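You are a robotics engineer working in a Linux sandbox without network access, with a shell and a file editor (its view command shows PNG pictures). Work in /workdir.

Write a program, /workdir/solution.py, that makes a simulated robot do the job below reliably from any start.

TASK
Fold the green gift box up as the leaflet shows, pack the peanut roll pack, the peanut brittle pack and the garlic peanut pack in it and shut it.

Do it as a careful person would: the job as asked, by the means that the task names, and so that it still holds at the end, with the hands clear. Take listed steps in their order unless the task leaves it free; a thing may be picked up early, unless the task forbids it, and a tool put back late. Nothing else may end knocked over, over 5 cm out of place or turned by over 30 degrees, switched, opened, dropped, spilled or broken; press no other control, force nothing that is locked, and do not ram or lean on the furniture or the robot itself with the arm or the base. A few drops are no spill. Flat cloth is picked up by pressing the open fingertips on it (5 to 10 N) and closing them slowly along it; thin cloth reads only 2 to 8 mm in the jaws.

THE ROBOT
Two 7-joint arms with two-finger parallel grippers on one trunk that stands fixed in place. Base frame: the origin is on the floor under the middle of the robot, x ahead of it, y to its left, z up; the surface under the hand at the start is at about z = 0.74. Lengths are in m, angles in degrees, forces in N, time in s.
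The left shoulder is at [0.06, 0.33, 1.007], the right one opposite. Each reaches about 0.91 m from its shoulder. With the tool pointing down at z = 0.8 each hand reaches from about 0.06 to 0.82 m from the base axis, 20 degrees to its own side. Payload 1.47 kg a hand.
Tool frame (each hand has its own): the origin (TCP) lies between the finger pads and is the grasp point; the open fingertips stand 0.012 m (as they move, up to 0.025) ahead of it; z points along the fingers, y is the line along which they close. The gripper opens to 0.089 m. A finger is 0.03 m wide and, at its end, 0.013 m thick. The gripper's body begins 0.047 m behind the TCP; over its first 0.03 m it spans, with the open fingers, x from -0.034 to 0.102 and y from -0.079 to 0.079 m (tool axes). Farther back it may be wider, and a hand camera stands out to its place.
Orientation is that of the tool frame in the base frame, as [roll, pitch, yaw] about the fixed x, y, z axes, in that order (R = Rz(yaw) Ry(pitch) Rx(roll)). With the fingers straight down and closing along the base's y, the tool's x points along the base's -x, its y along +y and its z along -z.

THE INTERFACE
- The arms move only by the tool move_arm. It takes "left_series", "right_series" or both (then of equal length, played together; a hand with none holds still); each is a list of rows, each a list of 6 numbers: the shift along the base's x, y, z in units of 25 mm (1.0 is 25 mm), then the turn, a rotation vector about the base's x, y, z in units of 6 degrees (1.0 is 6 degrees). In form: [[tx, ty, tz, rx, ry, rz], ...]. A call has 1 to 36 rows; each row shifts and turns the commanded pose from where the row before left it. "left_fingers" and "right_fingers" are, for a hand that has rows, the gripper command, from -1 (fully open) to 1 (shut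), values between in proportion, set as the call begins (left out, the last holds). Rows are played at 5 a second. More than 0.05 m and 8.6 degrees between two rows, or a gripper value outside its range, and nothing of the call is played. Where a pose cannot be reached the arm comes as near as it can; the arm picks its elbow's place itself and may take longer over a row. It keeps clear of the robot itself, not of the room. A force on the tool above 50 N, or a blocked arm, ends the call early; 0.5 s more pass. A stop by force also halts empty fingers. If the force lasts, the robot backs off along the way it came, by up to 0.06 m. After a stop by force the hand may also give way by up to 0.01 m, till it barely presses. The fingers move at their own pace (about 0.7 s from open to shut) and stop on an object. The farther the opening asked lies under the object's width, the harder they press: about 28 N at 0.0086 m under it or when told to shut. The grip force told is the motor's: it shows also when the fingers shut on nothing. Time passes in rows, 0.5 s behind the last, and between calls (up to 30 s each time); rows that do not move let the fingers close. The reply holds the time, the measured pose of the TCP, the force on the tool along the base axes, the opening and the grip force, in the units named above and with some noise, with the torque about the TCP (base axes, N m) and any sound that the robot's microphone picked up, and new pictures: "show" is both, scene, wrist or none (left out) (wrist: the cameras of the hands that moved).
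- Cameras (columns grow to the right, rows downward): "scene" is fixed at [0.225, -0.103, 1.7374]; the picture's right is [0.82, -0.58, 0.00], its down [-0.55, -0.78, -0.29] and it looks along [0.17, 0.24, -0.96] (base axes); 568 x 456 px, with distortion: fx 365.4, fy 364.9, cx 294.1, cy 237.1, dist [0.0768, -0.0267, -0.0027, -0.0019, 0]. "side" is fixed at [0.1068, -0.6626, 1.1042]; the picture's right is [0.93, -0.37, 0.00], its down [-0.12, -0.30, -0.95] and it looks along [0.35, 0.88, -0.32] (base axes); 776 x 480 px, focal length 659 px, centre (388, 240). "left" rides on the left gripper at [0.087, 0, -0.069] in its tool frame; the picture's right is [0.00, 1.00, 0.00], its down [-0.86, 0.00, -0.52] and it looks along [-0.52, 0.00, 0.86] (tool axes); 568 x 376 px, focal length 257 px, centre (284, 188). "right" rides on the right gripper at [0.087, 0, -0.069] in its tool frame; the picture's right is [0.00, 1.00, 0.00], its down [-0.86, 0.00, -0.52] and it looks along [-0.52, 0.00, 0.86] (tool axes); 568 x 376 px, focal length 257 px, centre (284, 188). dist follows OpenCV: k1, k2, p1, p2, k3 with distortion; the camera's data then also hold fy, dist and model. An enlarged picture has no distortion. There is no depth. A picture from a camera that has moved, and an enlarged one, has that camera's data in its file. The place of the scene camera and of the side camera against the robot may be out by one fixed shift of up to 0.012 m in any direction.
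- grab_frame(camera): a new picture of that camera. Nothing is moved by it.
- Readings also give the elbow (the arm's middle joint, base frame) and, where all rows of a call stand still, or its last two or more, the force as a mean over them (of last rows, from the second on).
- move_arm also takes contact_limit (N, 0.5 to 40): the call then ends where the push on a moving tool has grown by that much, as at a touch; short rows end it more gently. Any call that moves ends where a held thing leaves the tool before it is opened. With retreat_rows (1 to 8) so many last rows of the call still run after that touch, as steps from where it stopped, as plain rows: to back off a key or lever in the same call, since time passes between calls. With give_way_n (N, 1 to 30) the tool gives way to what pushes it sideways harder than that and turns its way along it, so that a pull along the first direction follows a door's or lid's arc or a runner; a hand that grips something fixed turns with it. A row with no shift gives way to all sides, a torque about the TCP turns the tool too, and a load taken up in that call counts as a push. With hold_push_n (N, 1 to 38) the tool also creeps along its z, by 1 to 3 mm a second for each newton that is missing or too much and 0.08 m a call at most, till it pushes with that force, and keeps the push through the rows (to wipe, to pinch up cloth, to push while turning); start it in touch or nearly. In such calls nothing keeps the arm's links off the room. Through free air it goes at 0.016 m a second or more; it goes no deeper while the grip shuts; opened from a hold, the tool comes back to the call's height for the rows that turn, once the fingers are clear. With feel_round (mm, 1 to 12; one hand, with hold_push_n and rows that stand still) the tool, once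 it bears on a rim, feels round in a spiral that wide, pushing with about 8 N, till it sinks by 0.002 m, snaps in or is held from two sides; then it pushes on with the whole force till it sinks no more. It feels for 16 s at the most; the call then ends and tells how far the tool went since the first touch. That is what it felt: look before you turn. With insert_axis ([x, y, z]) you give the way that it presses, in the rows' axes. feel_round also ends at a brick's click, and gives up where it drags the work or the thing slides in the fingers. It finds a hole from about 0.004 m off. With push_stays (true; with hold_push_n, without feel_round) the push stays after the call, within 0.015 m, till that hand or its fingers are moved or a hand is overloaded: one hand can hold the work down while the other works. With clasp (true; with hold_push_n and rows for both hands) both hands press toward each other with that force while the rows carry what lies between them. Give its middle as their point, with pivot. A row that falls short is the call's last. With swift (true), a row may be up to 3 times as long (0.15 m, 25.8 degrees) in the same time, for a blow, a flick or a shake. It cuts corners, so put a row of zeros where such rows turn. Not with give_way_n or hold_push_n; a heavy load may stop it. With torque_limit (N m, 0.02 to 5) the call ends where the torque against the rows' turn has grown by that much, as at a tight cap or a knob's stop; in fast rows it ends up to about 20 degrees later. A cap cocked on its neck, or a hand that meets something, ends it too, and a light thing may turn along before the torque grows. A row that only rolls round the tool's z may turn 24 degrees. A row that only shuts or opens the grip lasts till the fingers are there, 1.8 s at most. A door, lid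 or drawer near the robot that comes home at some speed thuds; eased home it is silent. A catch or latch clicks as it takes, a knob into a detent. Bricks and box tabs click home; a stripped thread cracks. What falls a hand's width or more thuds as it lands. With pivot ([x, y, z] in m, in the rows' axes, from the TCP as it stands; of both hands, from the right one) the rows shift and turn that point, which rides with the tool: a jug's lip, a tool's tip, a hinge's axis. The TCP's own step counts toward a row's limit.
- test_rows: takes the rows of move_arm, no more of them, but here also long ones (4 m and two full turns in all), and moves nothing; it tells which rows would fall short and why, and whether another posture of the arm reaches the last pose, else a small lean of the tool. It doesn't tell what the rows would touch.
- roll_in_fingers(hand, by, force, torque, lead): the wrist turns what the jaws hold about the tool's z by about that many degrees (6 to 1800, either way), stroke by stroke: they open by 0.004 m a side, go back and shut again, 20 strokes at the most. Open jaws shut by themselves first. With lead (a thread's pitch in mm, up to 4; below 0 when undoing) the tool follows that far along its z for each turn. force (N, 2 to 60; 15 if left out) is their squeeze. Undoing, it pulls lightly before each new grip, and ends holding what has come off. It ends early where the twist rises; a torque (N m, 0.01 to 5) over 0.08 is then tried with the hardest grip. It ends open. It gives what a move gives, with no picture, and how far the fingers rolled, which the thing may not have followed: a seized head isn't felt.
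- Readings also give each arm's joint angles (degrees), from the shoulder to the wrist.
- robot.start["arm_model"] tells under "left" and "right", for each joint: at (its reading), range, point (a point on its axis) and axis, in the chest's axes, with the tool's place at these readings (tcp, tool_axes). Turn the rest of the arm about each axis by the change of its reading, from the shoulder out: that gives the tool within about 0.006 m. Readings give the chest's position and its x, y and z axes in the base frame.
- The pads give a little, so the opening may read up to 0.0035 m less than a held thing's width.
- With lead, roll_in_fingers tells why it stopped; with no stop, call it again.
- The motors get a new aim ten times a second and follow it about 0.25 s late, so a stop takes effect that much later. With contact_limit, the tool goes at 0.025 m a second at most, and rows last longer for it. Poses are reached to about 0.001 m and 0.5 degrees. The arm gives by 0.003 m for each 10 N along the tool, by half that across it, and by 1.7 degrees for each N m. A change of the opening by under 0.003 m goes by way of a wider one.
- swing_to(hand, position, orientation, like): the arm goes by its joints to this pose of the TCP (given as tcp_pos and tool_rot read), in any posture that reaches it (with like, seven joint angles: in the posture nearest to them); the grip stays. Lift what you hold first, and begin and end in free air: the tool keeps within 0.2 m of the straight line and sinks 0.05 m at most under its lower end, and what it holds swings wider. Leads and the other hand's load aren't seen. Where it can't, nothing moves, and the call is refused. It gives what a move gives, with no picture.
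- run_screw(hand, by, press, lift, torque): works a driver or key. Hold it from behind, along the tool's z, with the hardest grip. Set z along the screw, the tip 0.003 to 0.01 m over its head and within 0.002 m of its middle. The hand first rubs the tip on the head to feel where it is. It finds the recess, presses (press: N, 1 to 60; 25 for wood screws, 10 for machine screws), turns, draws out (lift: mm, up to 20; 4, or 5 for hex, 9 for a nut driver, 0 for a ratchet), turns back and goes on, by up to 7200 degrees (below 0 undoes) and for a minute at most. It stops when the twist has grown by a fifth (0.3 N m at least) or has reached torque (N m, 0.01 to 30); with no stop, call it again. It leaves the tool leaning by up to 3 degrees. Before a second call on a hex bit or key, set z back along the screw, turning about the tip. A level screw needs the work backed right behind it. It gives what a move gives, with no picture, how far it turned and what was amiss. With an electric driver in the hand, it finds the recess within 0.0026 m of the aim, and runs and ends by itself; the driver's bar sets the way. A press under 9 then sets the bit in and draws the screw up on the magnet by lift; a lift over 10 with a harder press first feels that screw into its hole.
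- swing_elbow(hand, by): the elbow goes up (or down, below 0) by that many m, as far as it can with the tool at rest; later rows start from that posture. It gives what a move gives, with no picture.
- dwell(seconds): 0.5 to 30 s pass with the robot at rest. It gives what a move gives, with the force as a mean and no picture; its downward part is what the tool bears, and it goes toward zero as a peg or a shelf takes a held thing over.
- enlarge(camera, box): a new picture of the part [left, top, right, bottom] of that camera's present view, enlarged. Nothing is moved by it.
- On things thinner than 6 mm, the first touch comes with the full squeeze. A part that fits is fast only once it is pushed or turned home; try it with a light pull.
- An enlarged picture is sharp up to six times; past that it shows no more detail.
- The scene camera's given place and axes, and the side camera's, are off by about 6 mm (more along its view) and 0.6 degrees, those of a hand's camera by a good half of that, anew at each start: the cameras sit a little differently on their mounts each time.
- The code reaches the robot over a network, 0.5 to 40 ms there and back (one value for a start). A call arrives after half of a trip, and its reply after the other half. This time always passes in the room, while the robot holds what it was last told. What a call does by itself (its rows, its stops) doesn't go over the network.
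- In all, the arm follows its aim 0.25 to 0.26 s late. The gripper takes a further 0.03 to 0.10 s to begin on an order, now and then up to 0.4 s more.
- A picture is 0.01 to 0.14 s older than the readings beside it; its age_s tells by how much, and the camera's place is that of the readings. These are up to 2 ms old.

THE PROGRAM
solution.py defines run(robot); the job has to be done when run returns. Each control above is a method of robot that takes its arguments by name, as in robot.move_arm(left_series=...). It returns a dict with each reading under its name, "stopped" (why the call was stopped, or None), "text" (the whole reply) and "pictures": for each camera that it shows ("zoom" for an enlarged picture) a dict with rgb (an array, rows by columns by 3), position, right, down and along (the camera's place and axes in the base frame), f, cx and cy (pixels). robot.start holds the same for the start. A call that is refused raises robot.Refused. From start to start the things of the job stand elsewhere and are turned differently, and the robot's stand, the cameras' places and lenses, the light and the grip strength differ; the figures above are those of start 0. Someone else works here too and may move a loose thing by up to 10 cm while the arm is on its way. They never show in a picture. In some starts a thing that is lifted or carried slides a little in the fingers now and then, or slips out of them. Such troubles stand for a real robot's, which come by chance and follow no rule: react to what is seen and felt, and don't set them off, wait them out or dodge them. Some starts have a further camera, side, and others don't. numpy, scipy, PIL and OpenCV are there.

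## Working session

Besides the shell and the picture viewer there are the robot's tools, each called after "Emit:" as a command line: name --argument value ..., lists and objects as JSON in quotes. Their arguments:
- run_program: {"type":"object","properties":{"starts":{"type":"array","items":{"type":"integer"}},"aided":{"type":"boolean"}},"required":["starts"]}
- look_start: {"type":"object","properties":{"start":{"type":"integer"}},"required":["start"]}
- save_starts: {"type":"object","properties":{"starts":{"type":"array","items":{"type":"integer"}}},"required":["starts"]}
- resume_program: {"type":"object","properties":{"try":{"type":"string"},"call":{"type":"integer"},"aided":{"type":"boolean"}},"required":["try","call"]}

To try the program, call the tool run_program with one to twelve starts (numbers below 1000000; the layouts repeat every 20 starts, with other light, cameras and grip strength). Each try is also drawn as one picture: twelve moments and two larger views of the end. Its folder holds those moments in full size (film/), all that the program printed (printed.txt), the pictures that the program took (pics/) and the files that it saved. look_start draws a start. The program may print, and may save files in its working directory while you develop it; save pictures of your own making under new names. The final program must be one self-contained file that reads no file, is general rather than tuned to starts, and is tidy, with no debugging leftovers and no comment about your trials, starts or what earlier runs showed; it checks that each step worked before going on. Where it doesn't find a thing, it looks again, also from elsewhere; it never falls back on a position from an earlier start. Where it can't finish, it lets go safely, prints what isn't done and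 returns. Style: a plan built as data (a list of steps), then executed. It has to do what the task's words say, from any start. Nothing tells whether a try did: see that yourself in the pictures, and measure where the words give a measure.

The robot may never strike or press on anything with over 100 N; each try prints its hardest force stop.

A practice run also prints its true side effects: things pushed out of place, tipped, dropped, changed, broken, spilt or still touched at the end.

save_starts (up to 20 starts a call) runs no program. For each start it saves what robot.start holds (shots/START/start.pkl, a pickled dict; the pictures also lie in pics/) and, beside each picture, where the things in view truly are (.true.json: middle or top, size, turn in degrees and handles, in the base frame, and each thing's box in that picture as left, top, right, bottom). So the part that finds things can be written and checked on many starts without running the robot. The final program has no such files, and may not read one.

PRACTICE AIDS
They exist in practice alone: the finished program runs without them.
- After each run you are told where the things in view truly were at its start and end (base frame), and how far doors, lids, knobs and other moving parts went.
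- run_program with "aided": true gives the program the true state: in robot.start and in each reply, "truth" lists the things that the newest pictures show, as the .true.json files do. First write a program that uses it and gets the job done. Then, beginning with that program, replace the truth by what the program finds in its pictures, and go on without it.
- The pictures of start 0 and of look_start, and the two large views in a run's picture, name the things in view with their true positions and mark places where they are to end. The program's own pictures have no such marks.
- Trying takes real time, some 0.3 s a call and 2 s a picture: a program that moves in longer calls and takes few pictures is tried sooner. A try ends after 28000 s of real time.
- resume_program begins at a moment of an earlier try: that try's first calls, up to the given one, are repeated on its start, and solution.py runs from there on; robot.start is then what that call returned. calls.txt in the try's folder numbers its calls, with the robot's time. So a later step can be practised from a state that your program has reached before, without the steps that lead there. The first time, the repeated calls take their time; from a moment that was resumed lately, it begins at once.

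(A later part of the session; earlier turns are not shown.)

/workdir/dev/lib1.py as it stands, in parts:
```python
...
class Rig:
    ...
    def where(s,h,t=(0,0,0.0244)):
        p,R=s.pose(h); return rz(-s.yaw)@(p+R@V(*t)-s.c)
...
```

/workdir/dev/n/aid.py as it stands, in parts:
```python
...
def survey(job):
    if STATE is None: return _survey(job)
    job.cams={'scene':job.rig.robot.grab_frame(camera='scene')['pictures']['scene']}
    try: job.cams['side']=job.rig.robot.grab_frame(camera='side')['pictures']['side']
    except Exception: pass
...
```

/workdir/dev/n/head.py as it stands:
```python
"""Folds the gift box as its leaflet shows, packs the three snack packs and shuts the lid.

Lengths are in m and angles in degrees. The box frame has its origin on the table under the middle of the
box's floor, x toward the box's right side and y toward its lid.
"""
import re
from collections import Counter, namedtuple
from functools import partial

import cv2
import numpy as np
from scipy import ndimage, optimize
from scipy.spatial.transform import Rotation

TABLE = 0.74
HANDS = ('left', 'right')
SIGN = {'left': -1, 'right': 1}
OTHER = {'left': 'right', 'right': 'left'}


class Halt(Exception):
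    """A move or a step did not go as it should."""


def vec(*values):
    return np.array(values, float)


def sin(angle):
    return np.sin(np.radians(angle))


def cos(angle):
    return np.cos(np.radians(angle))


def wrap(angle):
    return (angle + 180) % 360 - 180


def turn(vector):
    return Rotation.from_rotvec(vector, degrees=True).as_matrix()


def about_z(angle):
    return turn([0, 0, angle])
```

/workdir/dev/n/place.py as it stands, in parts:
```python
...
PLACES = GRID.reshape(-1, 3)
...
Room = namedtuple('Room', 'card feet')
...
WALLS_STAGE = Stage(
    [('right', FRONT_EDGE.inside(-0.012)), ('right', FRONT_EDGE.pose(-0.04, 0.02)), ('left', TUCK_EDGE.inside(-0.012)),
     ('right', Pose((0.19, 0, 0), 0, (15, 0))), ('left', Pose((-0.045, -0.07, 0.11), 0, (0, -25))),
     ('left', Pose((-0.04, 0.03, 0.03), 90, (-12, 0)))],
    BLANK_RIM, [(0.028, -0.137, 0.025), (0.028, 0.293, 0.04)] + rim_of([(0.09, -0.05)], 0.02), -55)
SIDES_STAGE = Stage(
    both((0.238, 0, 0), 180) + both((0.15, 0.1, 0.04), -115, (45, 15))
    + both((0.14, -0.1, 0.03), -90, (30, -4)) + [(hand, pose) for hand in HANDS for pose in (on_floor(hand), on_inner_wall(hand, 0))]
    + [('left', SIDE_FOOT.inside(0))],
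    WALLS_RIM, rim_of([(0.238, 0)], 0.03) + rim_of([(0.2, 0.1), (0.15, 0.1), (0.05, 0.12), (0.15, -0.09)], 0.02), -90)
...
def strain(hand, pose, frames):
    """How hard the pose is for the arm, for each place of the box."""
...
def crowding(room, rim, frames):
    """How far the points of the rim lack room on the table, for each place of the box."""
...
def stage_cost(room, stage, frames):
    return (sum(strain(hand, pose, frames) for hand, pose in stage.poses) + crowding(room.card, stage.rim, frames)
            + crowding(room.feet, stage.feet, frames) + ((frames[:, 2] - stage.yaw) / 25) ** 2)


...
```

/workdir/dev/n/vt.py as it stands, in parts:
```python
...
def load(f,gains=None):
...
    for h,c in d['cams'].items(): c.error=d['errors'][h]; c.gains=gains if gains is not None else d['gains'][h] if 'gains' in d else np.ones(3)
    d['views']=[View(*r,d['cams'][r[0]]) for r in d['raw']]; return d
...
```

```bash
cd /workdir; cat dev/n/sight.py dev/n/aid.py dev/n/vt.py; cat dev/lg.sh
```

```text
# ---------------------------------------------------------------- seeing

CAMERA_DOUBT = vec(0.003, 0.003, 0.007, 0.4, 0.4, 0.4)
CARD_COLOUR = vec(0.67, 1, 0.735)


def ramp(value, low, high):
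    return np.clip((value - low) / (high - low), 0, 1)


def sample(image, pixels):
    flat = pixels.reshape(-1, 2)
    return ndimage.map_coordinates(image, [flat[:, 1], flat[:, 0]], order=1, mode='nearest').reshape(pixels.shape[:-1])


def fill(image, polygon):
    cv2.fillPoly(image, [np.round(16 * np.clip(polygon, -5e3, 5e3)).astype(np.int32)], 1, shift=4)


class Camera:
    """How a hand's camera sits on its mount, as a shift and a turn, and the gains that take out its colour cast."""

    def __init__(self):
        self.error, self.gains = np.zeros(6), np.ones(3)

    def balance(self, views):
        card = np.median(np.concatenate([view.colours[view.green > 0.9] for view in views]), axis=0)
        self.gains = CARD_COLOUR * card[1] / card


class View:
    """A picture of a hand's camera."""

    def __init__(self, hand, picture, tool, opening, camera):
        self.hand, self.error = hand, camera.error
        self.position, self.focal = np.array(picture['position']), picture['f']
        self.axes = np.array([picture['right'], picture['down'], picture['along']])
        self.middle = vec(picture['cx'], picture['cy']) - 0.5
        self.colours = cv2.GaussianBlur((picture['rgb'] * camera.gains).astype(np.float32), (0, 0), 0.7)
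        red, green, blue = np.moveaxis(self.colours, 2, 0)
        total = red + green + blue + 10
        self.tint, self.brightness = green - red, total / 3
        self.chroma = np.log((self.colours[..., :2] + 4) / (self.colours[..., 1:] + 4))
        self.green = ramp(self.tint / total, 0.03, 0.08) * ramp((green - blue) / total, 0, 0.04)
        self.clear = self._clear_of_fingers(tool, opening)
        self.evidence = cv2.resize(np.where(self.clear, 2 * self.green - 1, self.green), None, fx=0.5, fy=0.5,
                                   interpolation=cv2.INTER_AREA)

    def _clear_of_fingers(self, tool, opening):
        hidden = np.zeros(self.green.shape, np.uint8)
        for side in (-1, 1):
            finger = [(x, side * (opening / 2 + y), z) for x in (-0.018, 0.018) for y, z in (
                (-0.004, reach_of_tips(opening) + 0.003), (0.016, reach_of_tips(opening) + 0.003),
                (-0.004, -0.03), (0.018, -0.015), (0.04, -0.03))]
            fill(hidden, cv2.convexHull(self.pixels(tool[0] + np.array(finger) @ tool[1].T).astype(np.float32))[:, 0])
        hidden[[0, 1, -2, -1]] = hidden[:, [0, 1, -2, -1]] = 1
        return 1 - hidden

    def pixels(self, points, error=None):
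        error = self.error if error is None else error
        seen = (points - self.position) @ (turn(error[3:]) @ self.axes).T + error[:3]
        return self.middle + self.focal * seen[..., :2] / np.maximum(seen[..., 2:], 0.01)

    def on_level(self, pixels, height):
        """The points that far above the table which the pixels show."""
        axes = turn(self.error[3:]) @ self.axes
        origin = self.position - self.error[:3] @ axes
        rays = np.c_[(pixels - self.middle) / self.focal, np.ones(len(pixels))] @ axes
        return origin + rays * (TABLE + height - origin[2]) / np.minimum(rays[:, 2:], -1e-3)

    def silhouette(self, corners, scale):
        image = np.zeros((int(self.green.shape[0] * scale), int(self.green.shape[1] * scale)), np.uint8)
        for polygon in np.split((corners + 0.5) * scale - 0.5, CORNERS.breaks):
            fill(image, polygon)
        return image

    def overlap(self, states):
        """For each state, the green pixels less the other ones that the box would cover."""
        return np.array([4 * cv2.sumElems(self.evidence * self.silhouette(corners, 0.5))[0]
                         for corners in self.pixels(CORNERS.at(states))])

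    def outline(self, state, reach):
        """The marks of the rim that lie on the silhouette, the way out at each, and where the green ends there."""
        pixels = self.pixels(RIM.at(state))
        ahead = self.pixels(RIM_AHEAD.at(state)) - pixels
        length = np.linalg.norm(ahead, axis=1, keepdims=True)
        out = ahead[:, ::-1] * (1, -1) / np.maximum(length, 1e-9)
        cover = self.silhouette(self.pixels(CORNERS.at(state)), 4)

        def across(image, steps, scale=1):
            return sample(image, (pixels[:, None] + np.asarray(steps)[:, None] * out[:, None] + 0.5) * scale - 0.5)

        out = out * np.where(across(cover, [2], 4) > 0, -1, 1)
        which = np.flatnonzero((across(cover, [0.5, 1.5, 3, 4.5], 4).max(axis=1) == 0) & (length[:, 0] > 0.1)
                               & (across(cover, [-1, -2.5], 4).min(axis=1) > 0)
                               & (across(self.clear, [-2, 3]).min(axis=1) > 0))
        pixels, out = pixels[which], out[which]
        steps = np.arange(-reach - 2, reach + 2.1, 0.5)
        green = across(self.green, steps)
        drop = np.minimum(green[:, :-8], green[:, 2:-6]) - np.maximum(green[:, 7:-1], green[:, 8:])
        best = np.argmax(drop - 0.03 * np.abs(steps[4:-4]), axis=1)
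        found = drop[np.arange(len(best)), best] > 0.6
        pixels = pixels + steps[4 + best][:, None] * out
        steps = np.arange(-2.5, 2.6, 0.5)
        slope = np.maximum(-np.diff(across(self.tint, steps), axis=1), 1e-6) ** 2
        pixels = pixels + (slope @ (steps[1:] - 0.25) / slope.sum(axis=1))[:, None] * out
        return which, out, pixels, found


def merit(views, states, expected, doubt):
    strange = np.minimum(((states - expected) / doubt) ** 2, 9).sum(axis=1)
    return sum(view.overlap(states) for view in views) - 20 * strange


def rough_fit(views, state, expected, doubt):
    """Turns one hinge at a time, and shifts the box, so that its silhouettes cover the most green."""
    def varied(i, values):
        states = np.tile(state, (len(values), 1))
        states[:, i] = values
        return states[np.argmax(merit(views, states, expected, doubt))]

    for span in (1, 0.4):
        for i in (0, 1, 2, 0, 1):
            state = varied(i, state[i] + span * np.linspace(-1, 1, 11) * (15 if i == 2 else 0.025))
        for i in 3 + np.flatnonzero(doubt[3:] > 4):
            state = varied(i, np.r_[state[i], np.arange(-24, 145, 8)] if span == 1 else state[i] + np.arange(-16, 17, 4))
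    return state


def fine_fit(views, state, expected, doubt, calibrate=False):
    """Draws the silhouettes onto the edges of the green; returns the state and the share of them that it explains.

    With `calibrate`, the errors of the cameras are fitted too.
    """
    size = len(state)
    errors = {view.hand: view.error for view in views} if calibrate else {}
    values = np.concatenate([state, *errors.values()])
    expected = np.concatenate([expected, np.zeros(6 * len(errors))])
    doubt = np.concatenate([doubt, np.tile(CAMERA_DOUBT, len(errors))])
    nudge = np.r_[1e-4, 1e-4, np.full(size - 2, 0.05), np.tile(CAMERA_DOUBT / 20, len(errors))]
    for reach, spread in ((10, 5), (8, 3), (6, 2), (4, 1.2), (3, 0.8), (3, 0.8), (3, 0.8)):
        rows, gaps, marks = [], [], 0
        for view in views:
            which, out, edge, found = view.outline(values[:size], reach)
            marks += len(which)
            which, out, edge = which[found], out[found], edge[found]
            points = RIM.at(values[:size] + np.r_[np.zeros((1, size)), np.diag(nudge[:size])], which)
            offsets = np.sum((view.pixels(points) - edge) * out, axis=-1)
            row = np.zeros((len(which), len(values)))
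            row[:, :size] = (offsets[1:] - offsets[0]).T
            for k, step in enumerate(np.diag(CAMERA_DOUBT / 20) if calibrate else []):
                column = size + 6 * list(errors).index(view.hand) + k
                row[:, column] = np.sum((view.pixels(points[0], view.error + step) - edge) * out, axis=1) - offsets[0]
            rows.append(row / nudge)
            gaps.append(offsets[0])
        rows, gaps = np.concatenate(rows), np.concatenate(gaps)
        trust = 0.5 / (1 + (gaps / spread) ** 2) ** 2
        pull = 1 / (doubt ** 2 + (values - expected) ** 2 / 4)
        values = values - np.linalg.solve(rows.T @ (rows * trust[:, None]) + np.diag(pull),
                                          rows.T @ (trust * gaps) + pull * (values - expected))
        for error, fitted in zip(errors.values(), values[size:].reshape(-1, 6)):
            error[:] = fitted
    return values[:size], np.count_nonzero(np.abs(gaps) < 1.5) / max(marks, 60)


def likely_places(views, state):
    """Tries the box all over the table and returns the few places where it would cover the most green."""
    shape = INSIDE.at(np.r_[0, 0, 0, state[3:]])
    grid = np.array([(x, y, 0) for x in np.arange(0.24, 0.75, 0.015) for y in np.arange(-0.25, 0.55, 0.015)])
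    places = []
    for yaw in range(-180, 180, 10):
        points = grid[:, None] + shape @ about_z(yaw).T
        greens = sum(sample(view.evidence, view.pixels(points) / 2).sum(axis=1) for view in views)
        places.append(np.r_[grid[np.argmax(greens), :2], yaw, state[3:]])
    scores = sum(view.overlap(np.array(places)) for view in views)
    peaks = np.flatnonzero(scores == ndimage.maximum_filter1d(scores, 5, mode='wrap'))
    return [places[i] for i in sorted(peaks, key=lambda i: -scores[i])[:4]]


def best_fit(views, guesses, expected, doubt):
    """The best of the fits begun from each of the guesses, and the share of its outline that the pictures show."""
    fits = []
    for guess in guesses:
        state, share = fine_fit(views, rough_fit(views, guess, guess, doubt), guess, doubt)
        fits.append((merit(views, state[None], expected, doubt)[0] * (1 + 0.1 * share), state, share))
    return max(fits, key=lambda fit: fit[0])[1:]


TRAY_FLOOR = 0.004
CUBE = np.array([(x, y, z) for x in (-0.5, 0.5) for y in (-0.5, 0.5) for z in (0, 1)])
Pack = namedtuple('Pack', 'foot yaw size match')


def pack_colour(view, name):
    """The pixels in the colour of a pack: the roll is yellow, the brittle red and the garlic peanuts white."""
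    hue, saturation, _ = np.moveaxis(cv2.cvtColor(view.colours, cv2.COLOR_RGB2HSV), 2, 0)
    mask = {'roll': (hue > 36) & (hue < 66) & (saturation > 0.3),
            'brittle': (np.abs(wrap(hue + 4)) < 15) & (saturation > 0.4),
            'garlic': (saturation < 0.25) & (view.brightness > 80)}[name]
    mask = cv2.medianBlur((mask & (view.brightness > 30)).astype(np.uint8), 3)
    return cv2.morphologyEx(mask, cv2.MORPH_CLOSE, np.ones((5, 5)))


def shared_area(first, second):
    """The share of two convex outlines' joint area that lies in both."""
    common = cv2.intersectConvexConvex(first, second)[0]
    return common / (cv2.contourArea(first) + cv2.contourArea(second) - common)


def find_pack(view, name):
    """The patch of the pack's colour that has its shape best, lying flat or on its edge; None if there is none."""
    fits = []
    for patch in cv2.findContours(pack_colour(view, name), cv2.RETR_EXTERNAL, cv2.CHAIN_APPROX_SIMPLE)[0]:
        patch = cv2.convexHull(patch).astype(np.float32)
        middle, sides, angle = cv2.minAreaRect(1000 * view.on_level(patch[:, 0], 0.015)[:, :2].astype(np.float32))
        if not (28 < min(sides) < 85 and 70 < max(sides) < 135 and 200 < middle[0] < 850 and abs(middle[1]) < 550):
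            continue
        for size, favour in ((PACK_SIZE, 1), (np.take(PACK_SIZE, [0, 2, 1]), 0.85)):
            def misfit(place):
                corners = (CUBE * size) @ about_z(place[2]).T + vec(*place[:2] / 1000, TABLE + TRAY_FLOOR)
                return -shared_area(cv2.convexHull(view.pixels(corners).astype(np.float32)), patch)

            start = vec(*middle, angle + 90 * (sides[1] > sides[0]))
            fit = optimize.minimize(misfit, start, method='Nelder-Mead', options={
                'initial_simplex': start + np.r_[np.zeros((1, 3)), 6 * np.eye(3)], 'xatol': 0.1, 'fatol': 0.001})
            fits.append(Pack(vec(*fit.x[:2] / 1000, TRAY_FLOOR), fit.x[2], size, -fit.fun * favour))
    return max((pack for pack in fits if pack.match > 0.72), key=lambda pack: pack.match, default=None)


def packs_inside(views, frame):
    """The names of the packs that the pictures show in the box."""
    def area(view, name):
        rows, columns = np.nonzero(pack_colour(view, name) & view.clear)
        points = (view.on_level(np.c_[columns, rows], 0.022) - vec(*frame[:2], 0)) @ about_z(frame[2])
        points = points[(np.abs(points[:, 0]) < 0.09) & (np.abs(points[:, 1]) < 0.055)]
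        return len(np.unique(np.round(points[:, :2] / 0.004), axis=0)) * 0.004 ** 2

    return {name for name in SEATS if max(area(view, name) for view in views) > 0.3 * PACK_SIZE[0] * PACK_SIZE[1]}


def free_table(views, state):
    """For each cell of the map, whether it is bare wood or lies under the flat blank."""
    cells = np.stack(np.meshgrid(*map(np.arange, MAP_SHAPE), indexing='ij'), axis=-1)
    points = np.concatenate([MAP_ORIGIN + MAP_CELL * cells, np.full((*MAP_SHAPE, 1), TABLE)], axis=-1)
    blank = np.zeros(MAP_SHAPE, np.uint8)
    for polygon in np.split((CORNERS.at(state)[:, :2] - MAP_ORIGIN) / MAP_CELL, CORNERS.breaks):
        fill(blank, polygon[:, ::-1])
    gap = MAP_CELL * ndimage.distance_transform_edt(1 - blank)
    votes = np.zeros(MAP_SHAPE)
    for view in views:
        pixels = view.pixels(points)
        seen = sample(view.clear, pixels) > 0
        chroma = np.stack([sample(view.chroma[..., k], pixels) for k in (0, 1)], axis=-1)
        beside = seen & (gap > 0.01) & (gap < 0.04)
        if np.count_nonzero(beside) > 200:
            wood = np.all(np.abs(chroma - np.median(chroma[beside], axis=0)) < (0.13, 0.17), axis=-1)
            brightness = sample(view.brightness, pixels)
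            votes += seen * np.where(wood & (brightness > 0.55 * np.median(brightness[beside])), 1, -0.8)
    free = ndimage.binary_opening((votes > 0) | (gap < 0.008), np.ones((3, 3)))
    free[:np.argmax(free[:, 110:220].mean(axis=1) > 0.6)] = False
    return free




# ---- development only: logging against the truth, which the job never sees
import os, pickle, time
START=int(os.getcwd().split('start')[-1]) if 'start' in os.getcwd() else 0
np.set_printoptions(precision=1,suppress=True,linewidth=200)
def tname(n):
    n=n.replace('green gift box ','')
    return {'front wall':'front','back wall':'back','tuck flap':'tuck'}.get(n,n.replace(' outer wall',' outer').replace(' inner wall',' inner').replace(' wall top',' top').replace('lid wing','wing').replace('lid ','') if n!='lid' else n)
def short(k): return ''.join(w[0] for w in k.split()).upper() if ' ' in k else k[0].upper()
class Counted:
    def __init__(s,r): s._r=r; s.n=0; s.start=r.start; s.Refused=r.Refused; s.T={}; s.tn=0; s.t0=time.time()
    def __getattr__(s,k):
        f=getattr(s._r,k)
        def call(**kw):
            s.n+=1; r=f(**kw)
            for t in r.get('truth') or []: s.T[tname(t['name'])]=dict(t,n=s.n)
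            if k in('move_arm','swing_to'):
                s.tn=s.n
                extra=[l for l in r['text'].split('\n') if not l.startswith(('clock','left_','right_','chest','left joints','right joints','truth')) and 'as much as was asked' not in l and 'stops so far' not in l and 'force on the tool changed' not in l and 'mean' not in l]
                if extra: LOG('   !!',s.n,' | '.join(extra)[:200])
            return r
        return call
    def fresh(s): return {k:t for k,t in s.T.items() if t['n']>s.tn}
def LOG(*a): print(*a,file=open('log.txt','a'))
def zoom(job,P,half,cam='scene'):
    R=job.rig.robot; c=job.cams[cam]; d=np.array(P)-c['position']; z=d@c['along']
    u=c['cx']+c['f']*(d@c['right'])/z; v=c['cy']+c['f']*(d@c['down'])/z; k=c['f']*half/z; H,W=c['rgb'].shape[:2]
    return R.enlarge(camera=cam,box=[int(max(0,u-k*W/H)),int(max(0,v-k)),int(min(W,u+k*W/H)),int(min(H,v+k))])['pictures']['zoom']
def SAY(*a): pass
PEEK=('halt',); SYNC=False; FIRST=None; STATE=None; LAST=None
_view=Job.view
def view(job,hand):
    rig=job.rig; p=rig.picture(hand); v=View(hand,p,rig.tool(hand),rig.opening(hand),job.cameras[hand]); v.raw=(hand,p,rig.tool(hand),rig.opening(hand)); job.lastview=v
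    return v
Job.view=view
_find=find_pack
def find_pack(v,name):
    p=_find(v,name); R=JOB.rig.robot; keep(JOB,'pack_'+name,[v]); t=[t for k,t in R.fresh().items() if name in k and k.endswith('pack')]
    LOG('   pack',R.n,name,None if p is None else '%s %.0f m%.2f h%.2f'%(p.foot[:2]*1000,p.yaw,p.match,p.size[2]),t and (t[0]['centre'],t[0]['yaw'],t[0]['tilt'])); return p
def keep(job,tag,views,**more):
    R=job.rig.robot
    pickle.dump(dict(raw=[v.raw for v in views],truth=R.fresh(),older=dict(R.T),errors={h:c.error for h,c in job.cameras.items()},gains={h:c.gains for h,c in job.cameras.items()},seen=job.seen,box=dict(job.box),**more),open('k%03d_%s.pk2'%(R.n,tag),'wb'))
def state_line(s): return ' '.join('%s%.0f'%(short(h),a) for h,a in zip(HINGES,s[3:]) if abs(a)>4 and not (h[-3:] in('ear','top','ner','ter') and a>84))
def peek(job,tag,*a):
    rig=job.rig; R=rig.robot
    if tag=='begin':
        job.stepname=a[0]; LOG('#',R.n,a[0],'t=%.0f real=%.0f'%(rig.reply['clock'],time.time()-R.t0))
        pickle.dump({k:getattr(job,k) for k in ('box','seen','room','stowed','parted')}|dict(cameras={h:c.__dict__ for h,c in job.cameras.items()},frame=rig.frame,room=tuple(job.room)),open('j%03d.pk'%R.n,'wb'))
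        if LAST and LAST in a[0]: raise SystemExit
    elif tag=='survey':
        keep(job,tag,a[0],room=tuple(job.room)); t=R.T.get('green gift box'); s=job.seen
        LOG('survey q%.2f'%a[1],np.round(s[:3]*(1000,1000,1)),t and ((s[:2]-t['centre'][:2])*1000,round(wrap(s[2]-t['yaw']),1)))
    elif tag in('look','again'):
        views,share,s,exp=a; T=R.fresh(); name=''.join(w[:5] for w in job.stepname.replace('the ','').split()[:3]); keep(job,name+('' if tag=='look' else '_again'),views,expected=exp,doubt=job.doubt(),state=s)
        t=T.get('green gift box'); d=about_z(-exp[2])[:2,:2]@(s[:2]-exp[:2])*1000; err=''
        if t: err=' E%s %.0f%s'%(about_z(-s[2])[:2,:2]@(s[:2]-t['centre'][:2])*1000,wrap(2*(s[2]-t['yaw']))/2,' TILT %d'%t['tilt'] if t['tilt'] else '')
        bad=' '.join('%s=%.0f'%(short(h),T[h]['now']) for h,x in zip(HINGES,s[3:]) if h in T and abs(T[h]['now']-x)>(6 if h[-3:] in('ear','top','ner') else 3))
        packs=[(k.split()[-2][0],np.round(about_z(-s[2])@(vec(*t['centre'])-vec(s[0],s[1],TABLE))*1000).astype(int).tolist(),round(wrap(t['yaw']-s[2])%180),t['tilt']) for k,t in T.items() if k.endswith('pack') and np.hypot(t['centre'][0]-s[0],t['centre'][1]-s[1])<.1]
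        LOG(' >',R.n,tag,'q%.2f'%share,np.round(s[:3]*(1000,1000,1)),'moved',d,'%.0f'%wrap(s[2]-exp[2]),state_line(s),'|',err,bad,packs or '')
    else:
        LOG('   .',R.n,tag,*(np.round(rig.force(h)).astype(int) for h in HANDS),*(np.round(rig.measured(h)*1000).astype(int) for h in HANDS),*('%.1f'%(1000*rig.opening(h)) for h in HANDS),*([np.round(rig.reply[h+'_joint angles']) for h in HANDS] if tag=='halt' else []))
        if tag in('lifted','above') and 'packs' in PEEK:
            keep(job,tag,[job.view('right')]); tool=rig.tool('right')
            LOG('     held',[(k.split()[-2],tool[1].T@(vec(*t['centre'])-tool[0])*1000,t['tilt']) for k,t in R.fresh().items() if k.endswith('pack') and np.linalg.norm(vec(*t['centre'])-tool[0])<.05])
        elif tag.startswith(PEEK):
            f=rig.frame
            for cam in job.cams: cv2.imwrite('%s%03d_%s.jpg'%('p' if cam=='scene' else 's',R.n,tag.replace(' ','_')),zoom(job,(f[0]+.02,f[1],TABLE+.07),.17,cam)['rgb'][...,::-1])
            LOG('   =',R.n,' '.join('%s=%.0f'%(short(k),t['now']) for k,t in R.fresh().items() if abs(t.get('now',0))>2.5 and not (k[-3:] in('ear','ner','ter') and 88<t['now']<91)),*[(about_z(-f[2])[:2,:2]@(vec(*t['centre'][:2])-f[:2])*1000,round(wrap(2*(t['yaw']-f[2]))/2)) for k,t in R.fresh().items() if k=='green gift box'])
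Job.peek=peek
_init=Job.__init__; _survey=Job.survey; _run=run; _gather=Rig.gather
def init(job,robot):
    global JOB; JOB=job; _init(job,robot); job.stepname='resume'
    job.cams={c:p for c,p in (robot.start.get('pictures') or {}).items() if c in('scene','side')}
def survey(job):
    if STATE is None: return _survey(job)
    job.cams={'scene':job.rig.robot.grab_frame(camera='scene')['pictures']['scene']}
    try: job.cams['side']=job.rig.robot.grab_frame(camera='side')['pictures']['side']
    except Exception: pass
    d=pickle.load(open(STATE,'rb')); job.rig.frame=d.pop('frame'); [job.cameras[h].__dict__.update(c) for h,c in d.pop('cameras').items()]; job.__dict__.update(d); job.room=Room(*job.room)
def gather(rig,poses):
    _gather(rig,poses)
    for hand,P in poses.items() if SYNC else ():
        point,az,lean,tip=rig._in_base(hand,P); axes=attitude(az,lean)
        rig.call('swing_to',hand=hand,position=(point-axes@tip).tolist(),like=rig.reply[hand+'_joint angles'],orientation=Rotation.from_matrix(axes).as_euler('xyz',degrees=True).tolist()); rig.take_measured(hand)
Job.__init__=init; Job.survey=survey; Rig.gather=gather
def run(robot):
    if FIRST: PLAN[:]=PLAN[[FIRST in s.name for s in PLAN].index(True):]
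    try: _run(Counted(robot))
    except SystemExit: pass
    R=JOB.rig.robot; print('END',R.n,'t=%.0f real=%.0f'%(JOB.rig.reply['clock'],time.time()-R.t0))
# dev: offline vision tests on k*.pk2
import sys,glob,pickle,time,re,numpy as np,cv2
D='/workdir/dev/n/'
exec(''.join(open(D+f).read() for f in ('head.py','rig.py','shape.py','folds.py','place.py','sight.py','job.py')))
np.set_printoptions(precision=2,suppress=True,linewidth=220)
def load(f,gains=None):
    d=pickle.load(open(glob.glob(f)[0],'rb')); d['cams']={h:Camera() for h in HANDS}
    for h,c in d['cams'].items(): c.error=d['errors'][h]; c.gains=gains if gains is not None else d['gains'][h] if 'gains' in d else np.ones(3)
    d['views']=[View(*r,d['cams'][r[0]]) for r in d['raw']]; return d
def draw(v,state,reach=3,k=2):
    im=cv2.resize(np.clip(v.colours,0,255).astype('u1')[...,::-1],None,fx=k,fy=k,interpolation=cv2.INTER_CUBIC)
    for poly in np.split((v.pixels(CORNERS.at(state))+.5)*k-.5,CORNERS.breaks): cv2.polylines(im,[np.round(poly*16).astype('i4')],True,(255,0,255),1,cv2.LINE_AA,4)
    w,o,e,fo=v.outline(state,reach); p=v.pixels(RIM.at(state))[w]
    for a,b,g in zip(e,p,fo): cv2.circle(im,tuple(np.round((((a if g else b)+.5)*k-.5)*16).astype(int).tolist()),20,(0,255,255) if g else (0,0,255),-1,cv2.LINE_AA,4)
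    return im
def topview(V,free,step=.0035):
    X,Y=np.meshgrid(np.arange(.9,.12,-step),np.arange(.65,-.55,-step),indexing='ij'); P=np.stack([X,Y,X*0+TABLE],-1); acc=0; n=0
    for v in V:
        px=v.pixels(P); w=sample(v.clear,px)[...,None]*1.; acc=acc+w*np.stack([sample(v.colours[...,k],px) for k in (2,1,0)],-1); n=n+w
    im=(acc/np.maximum(n,1)).astype('u1'); F=ndimage.map_coordinates(free*1.,[(X-.1)/.005,(Y+.6)/.005],order=1)>.5
    im[F^ndimage.binary_erosion(F)]=(255,255,0); return im
def tile(ims,c,out='/workdir/v/m.png'):
    ims=list(ims)+[ims[0]*0]*(-len(ims)%c); cv2.imwrite(out,np.vstack([np.hstack(ims[i:i+c]) for i in range(0,len(ims),c)]))
#!/bin/bash
# lg.sh run from to [all]
awk -v a=$2 -v b=$3 -v all=$4 '{n=$2+0} n>=a && n<=b && (all!="" || $1==">" || $1=="!!" || $1=="#")' /workdir/runs/$1/log.txt | sed -E 's/\(the readings are.*//; s/; the commanded pose.*//; s/ real=[0-9]+//; s/\[\(.*//; s/ +/ /g; s/\[ /[/g; s/\. / /g; s/\.\]/]/g; s/the //g; s/to a handy place //; s/stopped in row/row/' | cut -c1-190
```

```bash
cd /workdir; python3 dev/n/plantest.py 0 1 2 3 8 13 17 4
```

```text
0 [ 0.47  0.22 19.53] |W0 46,15,-40 st0 c3 |S 53,18,-85 c8 c0 |L 56,14,-75 c2 |P 51,12,-85 c2
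1 [   0.33    0.21 -108.94] |W2 41,11,-40 gap8 st70 c5 |S 53,18,-85 c8 |R 52,17,-85 c0 |L 52,10,-75 c3 |P 49,11,-80 c1
2 [  0.41   0.3  -94.46] |W0 46,19,-40 gap6 st65 c7 |S 50,28,-90 gap4 c34 |R 55,24,-80 c0 |L 55,16,-75 c4 |P 51,13,-80 c3
3 [  0.4    0.2  -75.77] |W2 42,11,-45 gap6 st26 c3 |S 53,9,-90 c2 |R 51,9,-90 c0 |L 50,2,-85 c1 c1
8 [  0.56   0.14 -26.07] |W0 47,11,-50 st0 c0 |S 54,6,-90 c2 c0 |L 55,2,-85 c0 |P 48,5,-85 c0
13 [   0.38   -0.   -121.29] |W2 43,10,-40 gap8 st26 c3 |S 53,7,-90 c2 |R 52,7,-90 c0 |L 52,-2,-90 c0 |P 47,4,-85 c0
17 [  0.36   0.29 -78.28] |W0 45,22,-40 gap5 st90 c27 |S 50,31,-90 c48 |R 55,21,-85 c0 |L 53,19,-70 c6 |P 50,18,-85 c8
4 [   0.46    0.09 -110.13] |W2 45,9,-55 st0 c0 |S 54,9,-90 c2 c0 |L 59,3,-85 c0 |P 48,5,-85 c0
```

View /workdir/v/m.png

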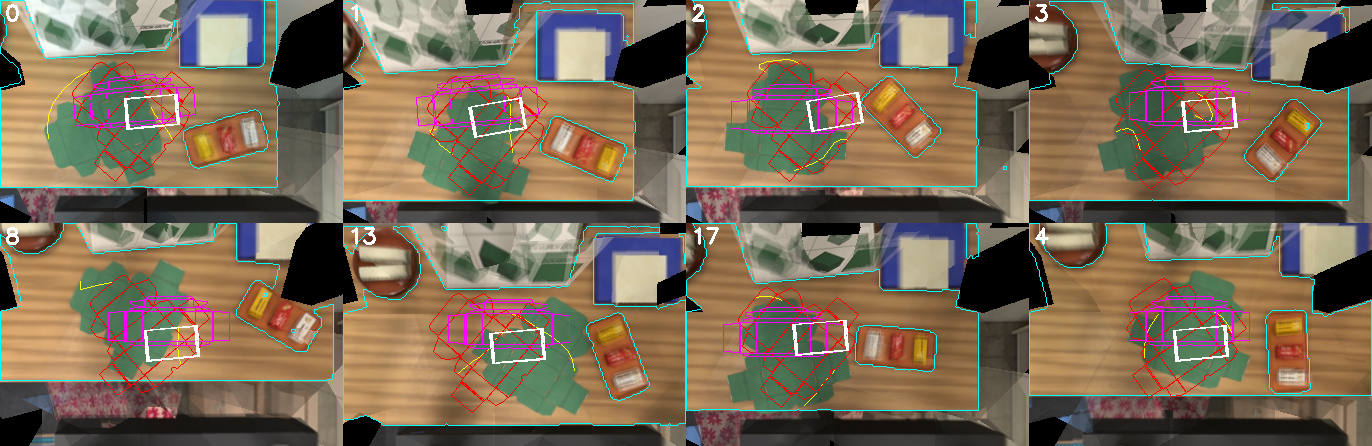

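```bash
cd /workdir; for s in 2 17; do echo == $s; head -3 runs/059_start$s/log.txt | cut -c1-200; dev/lg.sh 059_start$s 0 120 all | cut -c1-260 | head -40; done
```

```text
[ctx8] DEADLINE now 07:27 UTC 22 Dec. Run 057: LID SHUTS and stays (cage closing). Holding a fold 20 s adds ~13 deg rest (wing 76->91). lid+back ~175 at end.
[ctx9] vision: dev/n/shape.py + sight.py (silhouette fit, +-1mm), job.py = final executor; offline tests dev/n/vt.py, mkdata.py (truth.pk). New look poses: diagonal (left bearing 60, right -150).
== 2
# 15 move the box to a handy place for the long walls t=28 real=42
   !! 18 left hand out of reach, approached as far as the arm can: row 7 (row 7: the arm would meet the other arm; short by 0.021 m and 0.0 degrees) | right hand out of reach, approached as far as the
   !! 19 left hand out of reach, approached as far as the arm can: row 4 (row 4: the arm would meet the other arm; short by 0.02 m and 0.0 degrees)
# 15 move box for long walls t=28
 !! 18 left hand out of reach, approached as far as arm can: row 7 (row 7: arm would meet other arm; short by 0.021 m and 0.0 degrees) | right hand out of reach, approached as far as arm can
 !! 19 left hand out of reach, approached as far as arm can: row 4 (row 4: arm would meet other arm; short by 0.02 m and 0.0 degrees)
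  19 halt [0 0 -1] [0 0 0] [24 285 86] [31 -136 67] 0.0 0.1 [-38 63 73 81 -62 77 -148] [-98 -44 163 77 16 62 66]
 
 > 28 look q0.99 [407 302 -94] moved [0.1 -0.2] 0 | E[-0.3 -0.4] -0 
# 28 move box for long walls t=56
 !! 31 left hand out of reach, approached as far as arm can: row 7 (row 7: arm would meet other arm; short by 0.025 m and 0.0 degrees) | right hand out of reach, approached as far as arm can
 !! 32 left hand out of reach, approached as far as arm can: row 1 (row 1: arm would meet other arm; short by 0.021 m and 0.0 degrees) | right hand out of reach, approached as far as arm can
  32 halt [0 0 0] [0 0 0] [18 274 174] [33 -136 169] 0.0 0.0 [-39 57 78 78 -56 85 -150] [-81 -47 130 68 37 81 58]
 
 > 41 look q0.99 [407 303 -94] moved [-0.2 0.1] -0 | E[-0.5 -0.4] -0 
# 41 move box for long walls t=81
 !! 49 right hand out of reach, approached as far as arm can: row 18 (row 18: arm is stretched; short by 0.005 m and 2.0 degrees)
  49 halt [-10 -4 8] [7 4 4] [-62 -15 1] [146 216 0] 0.0 0.2 [-23 2 18 155 -7 24 -44] [-133 -82 148 21 30 80 -96]
 
 > 62 look q0.99 [404 303 -95] moved [0.2 -2.2] -1 | E[-0.6 0.4] -0 
# 62 move box for long walls t=125
 !! 72 right hand out of reach, approached as far as arm can: row 18 (row 18: arm is stretched; short by 0.005 m and 2.0 degrees)
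  72 halt [-9 -6 5] [5 5 2] [-60 -16 1] [143 220 1] 0.0 0.0 [-22 2 17 155 -6 25 -45] [-132 -81 148 23 29 79 -97]
 
 > 87 look q0.99 [405 304 -96] moved [-1.5 0 ] -1 | E[-1.1 0.5] -0 
# 87 raise front wall t=178
 !! 90 left hand out of reach, approached as far as arm can: row 7 (row 7: arm would meet other arm; short by 0.029 m and 0.0 degrees) | right hand out of reach, approached as far as arm can
 !! 91 right hand out of reach, approached as far as arm can: row 1 (row 1: arm would meet other arm; short by 0.026 m and 0.0 degrees)
  91 halt [0 -1 0] [0 0 0] [17 274 160] [43 -134 190] 0.0 0.1 [-40 62 83 80 -62 87 -149] [-81 -45 131 67 34 82 60]
 
 > 100 look q0.99 [404 304 -96] moved [0.1 -0.2] 0 | E[-1 0.3] -0 
# 100 raise front wall t=204
 !! 103 left hand out of reach, approached as far as arm can: row 7 (row 7: arm would meet other arm; short by 0.036 m and 0.0 degrees) | right hand out of reach, approached as far as arm ca
 !! 104 left hand out of reach, approached as far as arm can: row 1 (row 1: arm would meet other arm; short by 0.018 m and 0.0 degrees) | right hand out of reach, approached as far as arm ca
  104 halt [0 0 0] [0 0 -1] [12 266 183] [39 -134 177] 0.0 0.0 [-42 58 82 81 -58 87 -150] [-81 -46 131 67 35 81 60]
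 
 > 113 look q0.99 [405 304 -96] moved [0.1 0.4] -0 | E[-1 0.7] -0 
# 113 raise front wall t=230
 !! 116 left hand out of reach, approached as far as arm can: row 7 (row 7: arm would meet other arm; short by 0.032 m and 0.0 degrees) | right hand out of reach, approached as far as arm ca
 !! 117 left hand out of reach, approached as far as arm can: row 1 (row 1: arm would meet other arm; short by 0.029 m and 0.0 degrees)
  117 halt [0 0 0] [0 0 -1] [14 269 185] [37 -133 153] 0.1 0.0 [-40 57 81 79 -56 87 -151] [-92 -41 153 70 20 74 67]
 
 
== 17
# 15 move the box to a handy place for the long walls t=29 real=38
   !! 19 left hand out of reach, approached as far as the arm can: row 5 (row 5: the arm would meet the other arm; short by 0.01 m and 0.0 degrees)
   . 19 halt [ 0  0 -1] [ 1 -1  1] [ 28 292  46] [  29 -137   35] 0.0 0.0 [ -49.   59.   68.   95.  -60.   68. -134.] [-72. -45. 135.  94.  38.  58.  38.]
# 15 move box for long walls t=29
 !! 19 left hand out of reach, approached as far as arm can: row 5 (row 5: arm would meet other arm; short by 0.01 m and 0.0 degrees)
  19 halt [0 0 -1] [1 -1 1] [28 292 46] [29 -137 35] 0.0 0.0 [-49 59 68 95 -60 68 -134] [-72 -45 135 94 38 58 38]
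 
 > 28 look q0.99 [363 290 -78] moved [0.1 -0.3] -0 | E[-0.3 -0.4] -0 
# 28 move box for long walls t=55
 !! 32 left hand out of reach, approached as far as arm can: row 5 (row 5: arm would meet other arm; short by 0.01 m and 0.0 degrees)
  32 halt [0 0 0] [0 0 1] [27 294 47] [27 -137 36] 0.0 0.0 [-49 59 68 95 -60 68 -134] [-78 -42 144 94 31 55 42]
 
 > 41 look q0.99 [363 290 -78] moved [-0.2 0 ] 0 | E[-0.5 -0.4] -0 
# 41 move box for long walls t=82
 !! 45 left hand out of reach, approached as far as arm can: row 5 (row 5: arm would meet other arm; short by 0.01 m and 0.0 degrees)
  45 halt [0 0 0] [0 0 0] [29 295 47] [28 -137 35] 0.1 0.0 [-49 59 68 94 -60 68 -134] [-74 -45 137 94 37 58 38]
 
 > 54 look q0.99 [363 290 -78] moved [0.3 0 ] -0 | E[-0.2 -0.3] -0 
# 54 move box for long walls t=109
 !! 62 right hand out of reach, approached as far as arm can: row 14 (row 14: arm is stretched; short by 0.01 m and 2.0 degrees)
  62 halt [-8 -4 0] [8 3 4] [-119 46 1] [158 187 1] 0.1 0.0 [-39 2 24 155 -7 25 -58] [-128 -80 144 25 33 79 -88]
 
 > 75 look q0.99 [363 293 -80] moved [-2.9 1.5] -2 | E[-0.4 -0.5] 0 
# 75 raise front wall t=150
 !! 88 right hand out of reach, approached as far as arm can: row 2 (row 2: arm would meet other arm; short by 0.008 m and 1.0 degrees)
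  88 halt [0 2 5] [1 0 0] [25 282 1] [28 -135 48] 0.1 0.0 [-44 54 56 99 -55 56 -136] [-83 -39 150 94 23 54 49]
 F=25
 > 106 look q0.99 [356 294 -80] moved [-2.3 -6.8] 0 F18 | E[-0.5 -0.6] 0 
# 106 raise front wall t=212
 !! 109 left hand out of reach, approached as far as arm can: row 6 (row 6: arm would meet other arm; short by 0.032 m and 0.0 degrees) | right hand out of reach, approached as far as arm ca
 !! 110 right hand out of reach, approached as far as arm can: row 2 (row 2: arm would meet other arm; short by 0.01 m and 0.0 degrees)
  110 halt [0 1 0] [0 0 0] [19 279 139] [37 -138 157] 0.2 0.0 [-56 62 87 95 -64 84 -133] [-64 -37 124 90 32 70 44]
 F=19
 > 119 look q0.99 [356 294 -80] moved [-0.1 -0.2] 0 F18 | E[-0.6 -0.8] 0 
# 119 raise front wall t=236
 F=19
 F=19
 F=19
```

```bash
cd /workdir; cat > dev/n/costs.py <<'E'
exec(open('/workdir/dev/n/vt.py').read())
def comps(room,stage,f):
    F=np.array([f],float); out=[]
    for i,(h,p) in enumerate(stage.poses):
        c=strain(h,p,F)[0]
        if c>1: out.append('%s%d%s:%.0f'%(h[0],i,np.round(p.point[:2],2).tolist(),c))
    for nm,rm,pts in (('rim',room.card,stage.rim),('feet',room.feet,stage.feet)):
        for p in pts:
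            c=crowding(rm,[p],F)[0]
            if c>1: out.append('%s%s:%.0f'%(nm,p[:2],c))
    return ' '.join(out)
for s in map(int,sys.argv[1:]):
    fs=sorted(glob.glob(f'/workdir/runs/0[5-9]*_start{s}/k*survey.pk2')); d=pickle.load(open(fs[-1],'rb')); room=Room(*d['room'])
    for nm,st in (('W',WALLS_STAGE),('S',SIDES_STAGE)):
        c=stage_cost(room,st,PLACES)
        for yaw in (-110,-100,-90,-80,-70,-60,-50,-40,-30):
            k=np.argmin(np.where(PLACES[:,2]==yaw,c,1e9))
            if c[k]<90: print(s,nm,PLACES[k],'%.0f'%c[k],comps(room,st,PLACES[k]))
E
python3 dev/n/costs.py 2 17
```

```text
2 W [  0.45   0.23 -50.  ] 71 r0[0.03, -0.12]:5 r1[0.03, -0.01]:1 l4[-0.04, -0.07]:39 l5[-0.04, 0.03]:1 rim(0.211, -0.049):5 feet(0.028, 0.293):19
2 W [  0.46   0.19 -40.  ] 7 r3[0.19, 0.0]:4 l5[-0.04, 0.03]:1
2 W [  0.43   0.17 -30.  ] 19 r3[0.19, 0.0]:10 l5[-0.04, 0.03]:7
2 S [   0.45    0.22 -110.  ] 68 l2[-0.15, 0.1]:4 l4[-0.14, -0.1]:58 r5[0.14, -0.1]:5 feet(0.2, 0.1):1
2 S [   0.48    0.26 -100.  ] 55 l2[-0.15, 0.1]:4 l4[-0.14, -0.1]:45 feet(0.2, 0.1):5
2 S [  0.5    0.28 -90.  ] 34 l2[-0.15, 0.1]:2 l4[-0.14, -0.1]:31
17 W [  0.45   0.22 -40.  ] 27 r1[0.03, -0.01]:1 r3[0.19, 0.0]:13 l4[-0.04, -0.07]:9 l5[-0.04, 0.03]:2
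17 S [   0.46    0.31 -100.  ] 87 l2[-0.15, 0.1]:7 l4[-0.14, -0.1]:63 r5[0.14, -0.1]:9 r9[0.16, -0.02]:2 feet(0.238, 0):5
17 S [  0.49   0.32 -90.  ] 47 l2[-0.15, 0.1]:3 r3[0.15, 0.1]:1 l4[-0.14, -0.1]:41 r8[0.04, 0.0]:2
```

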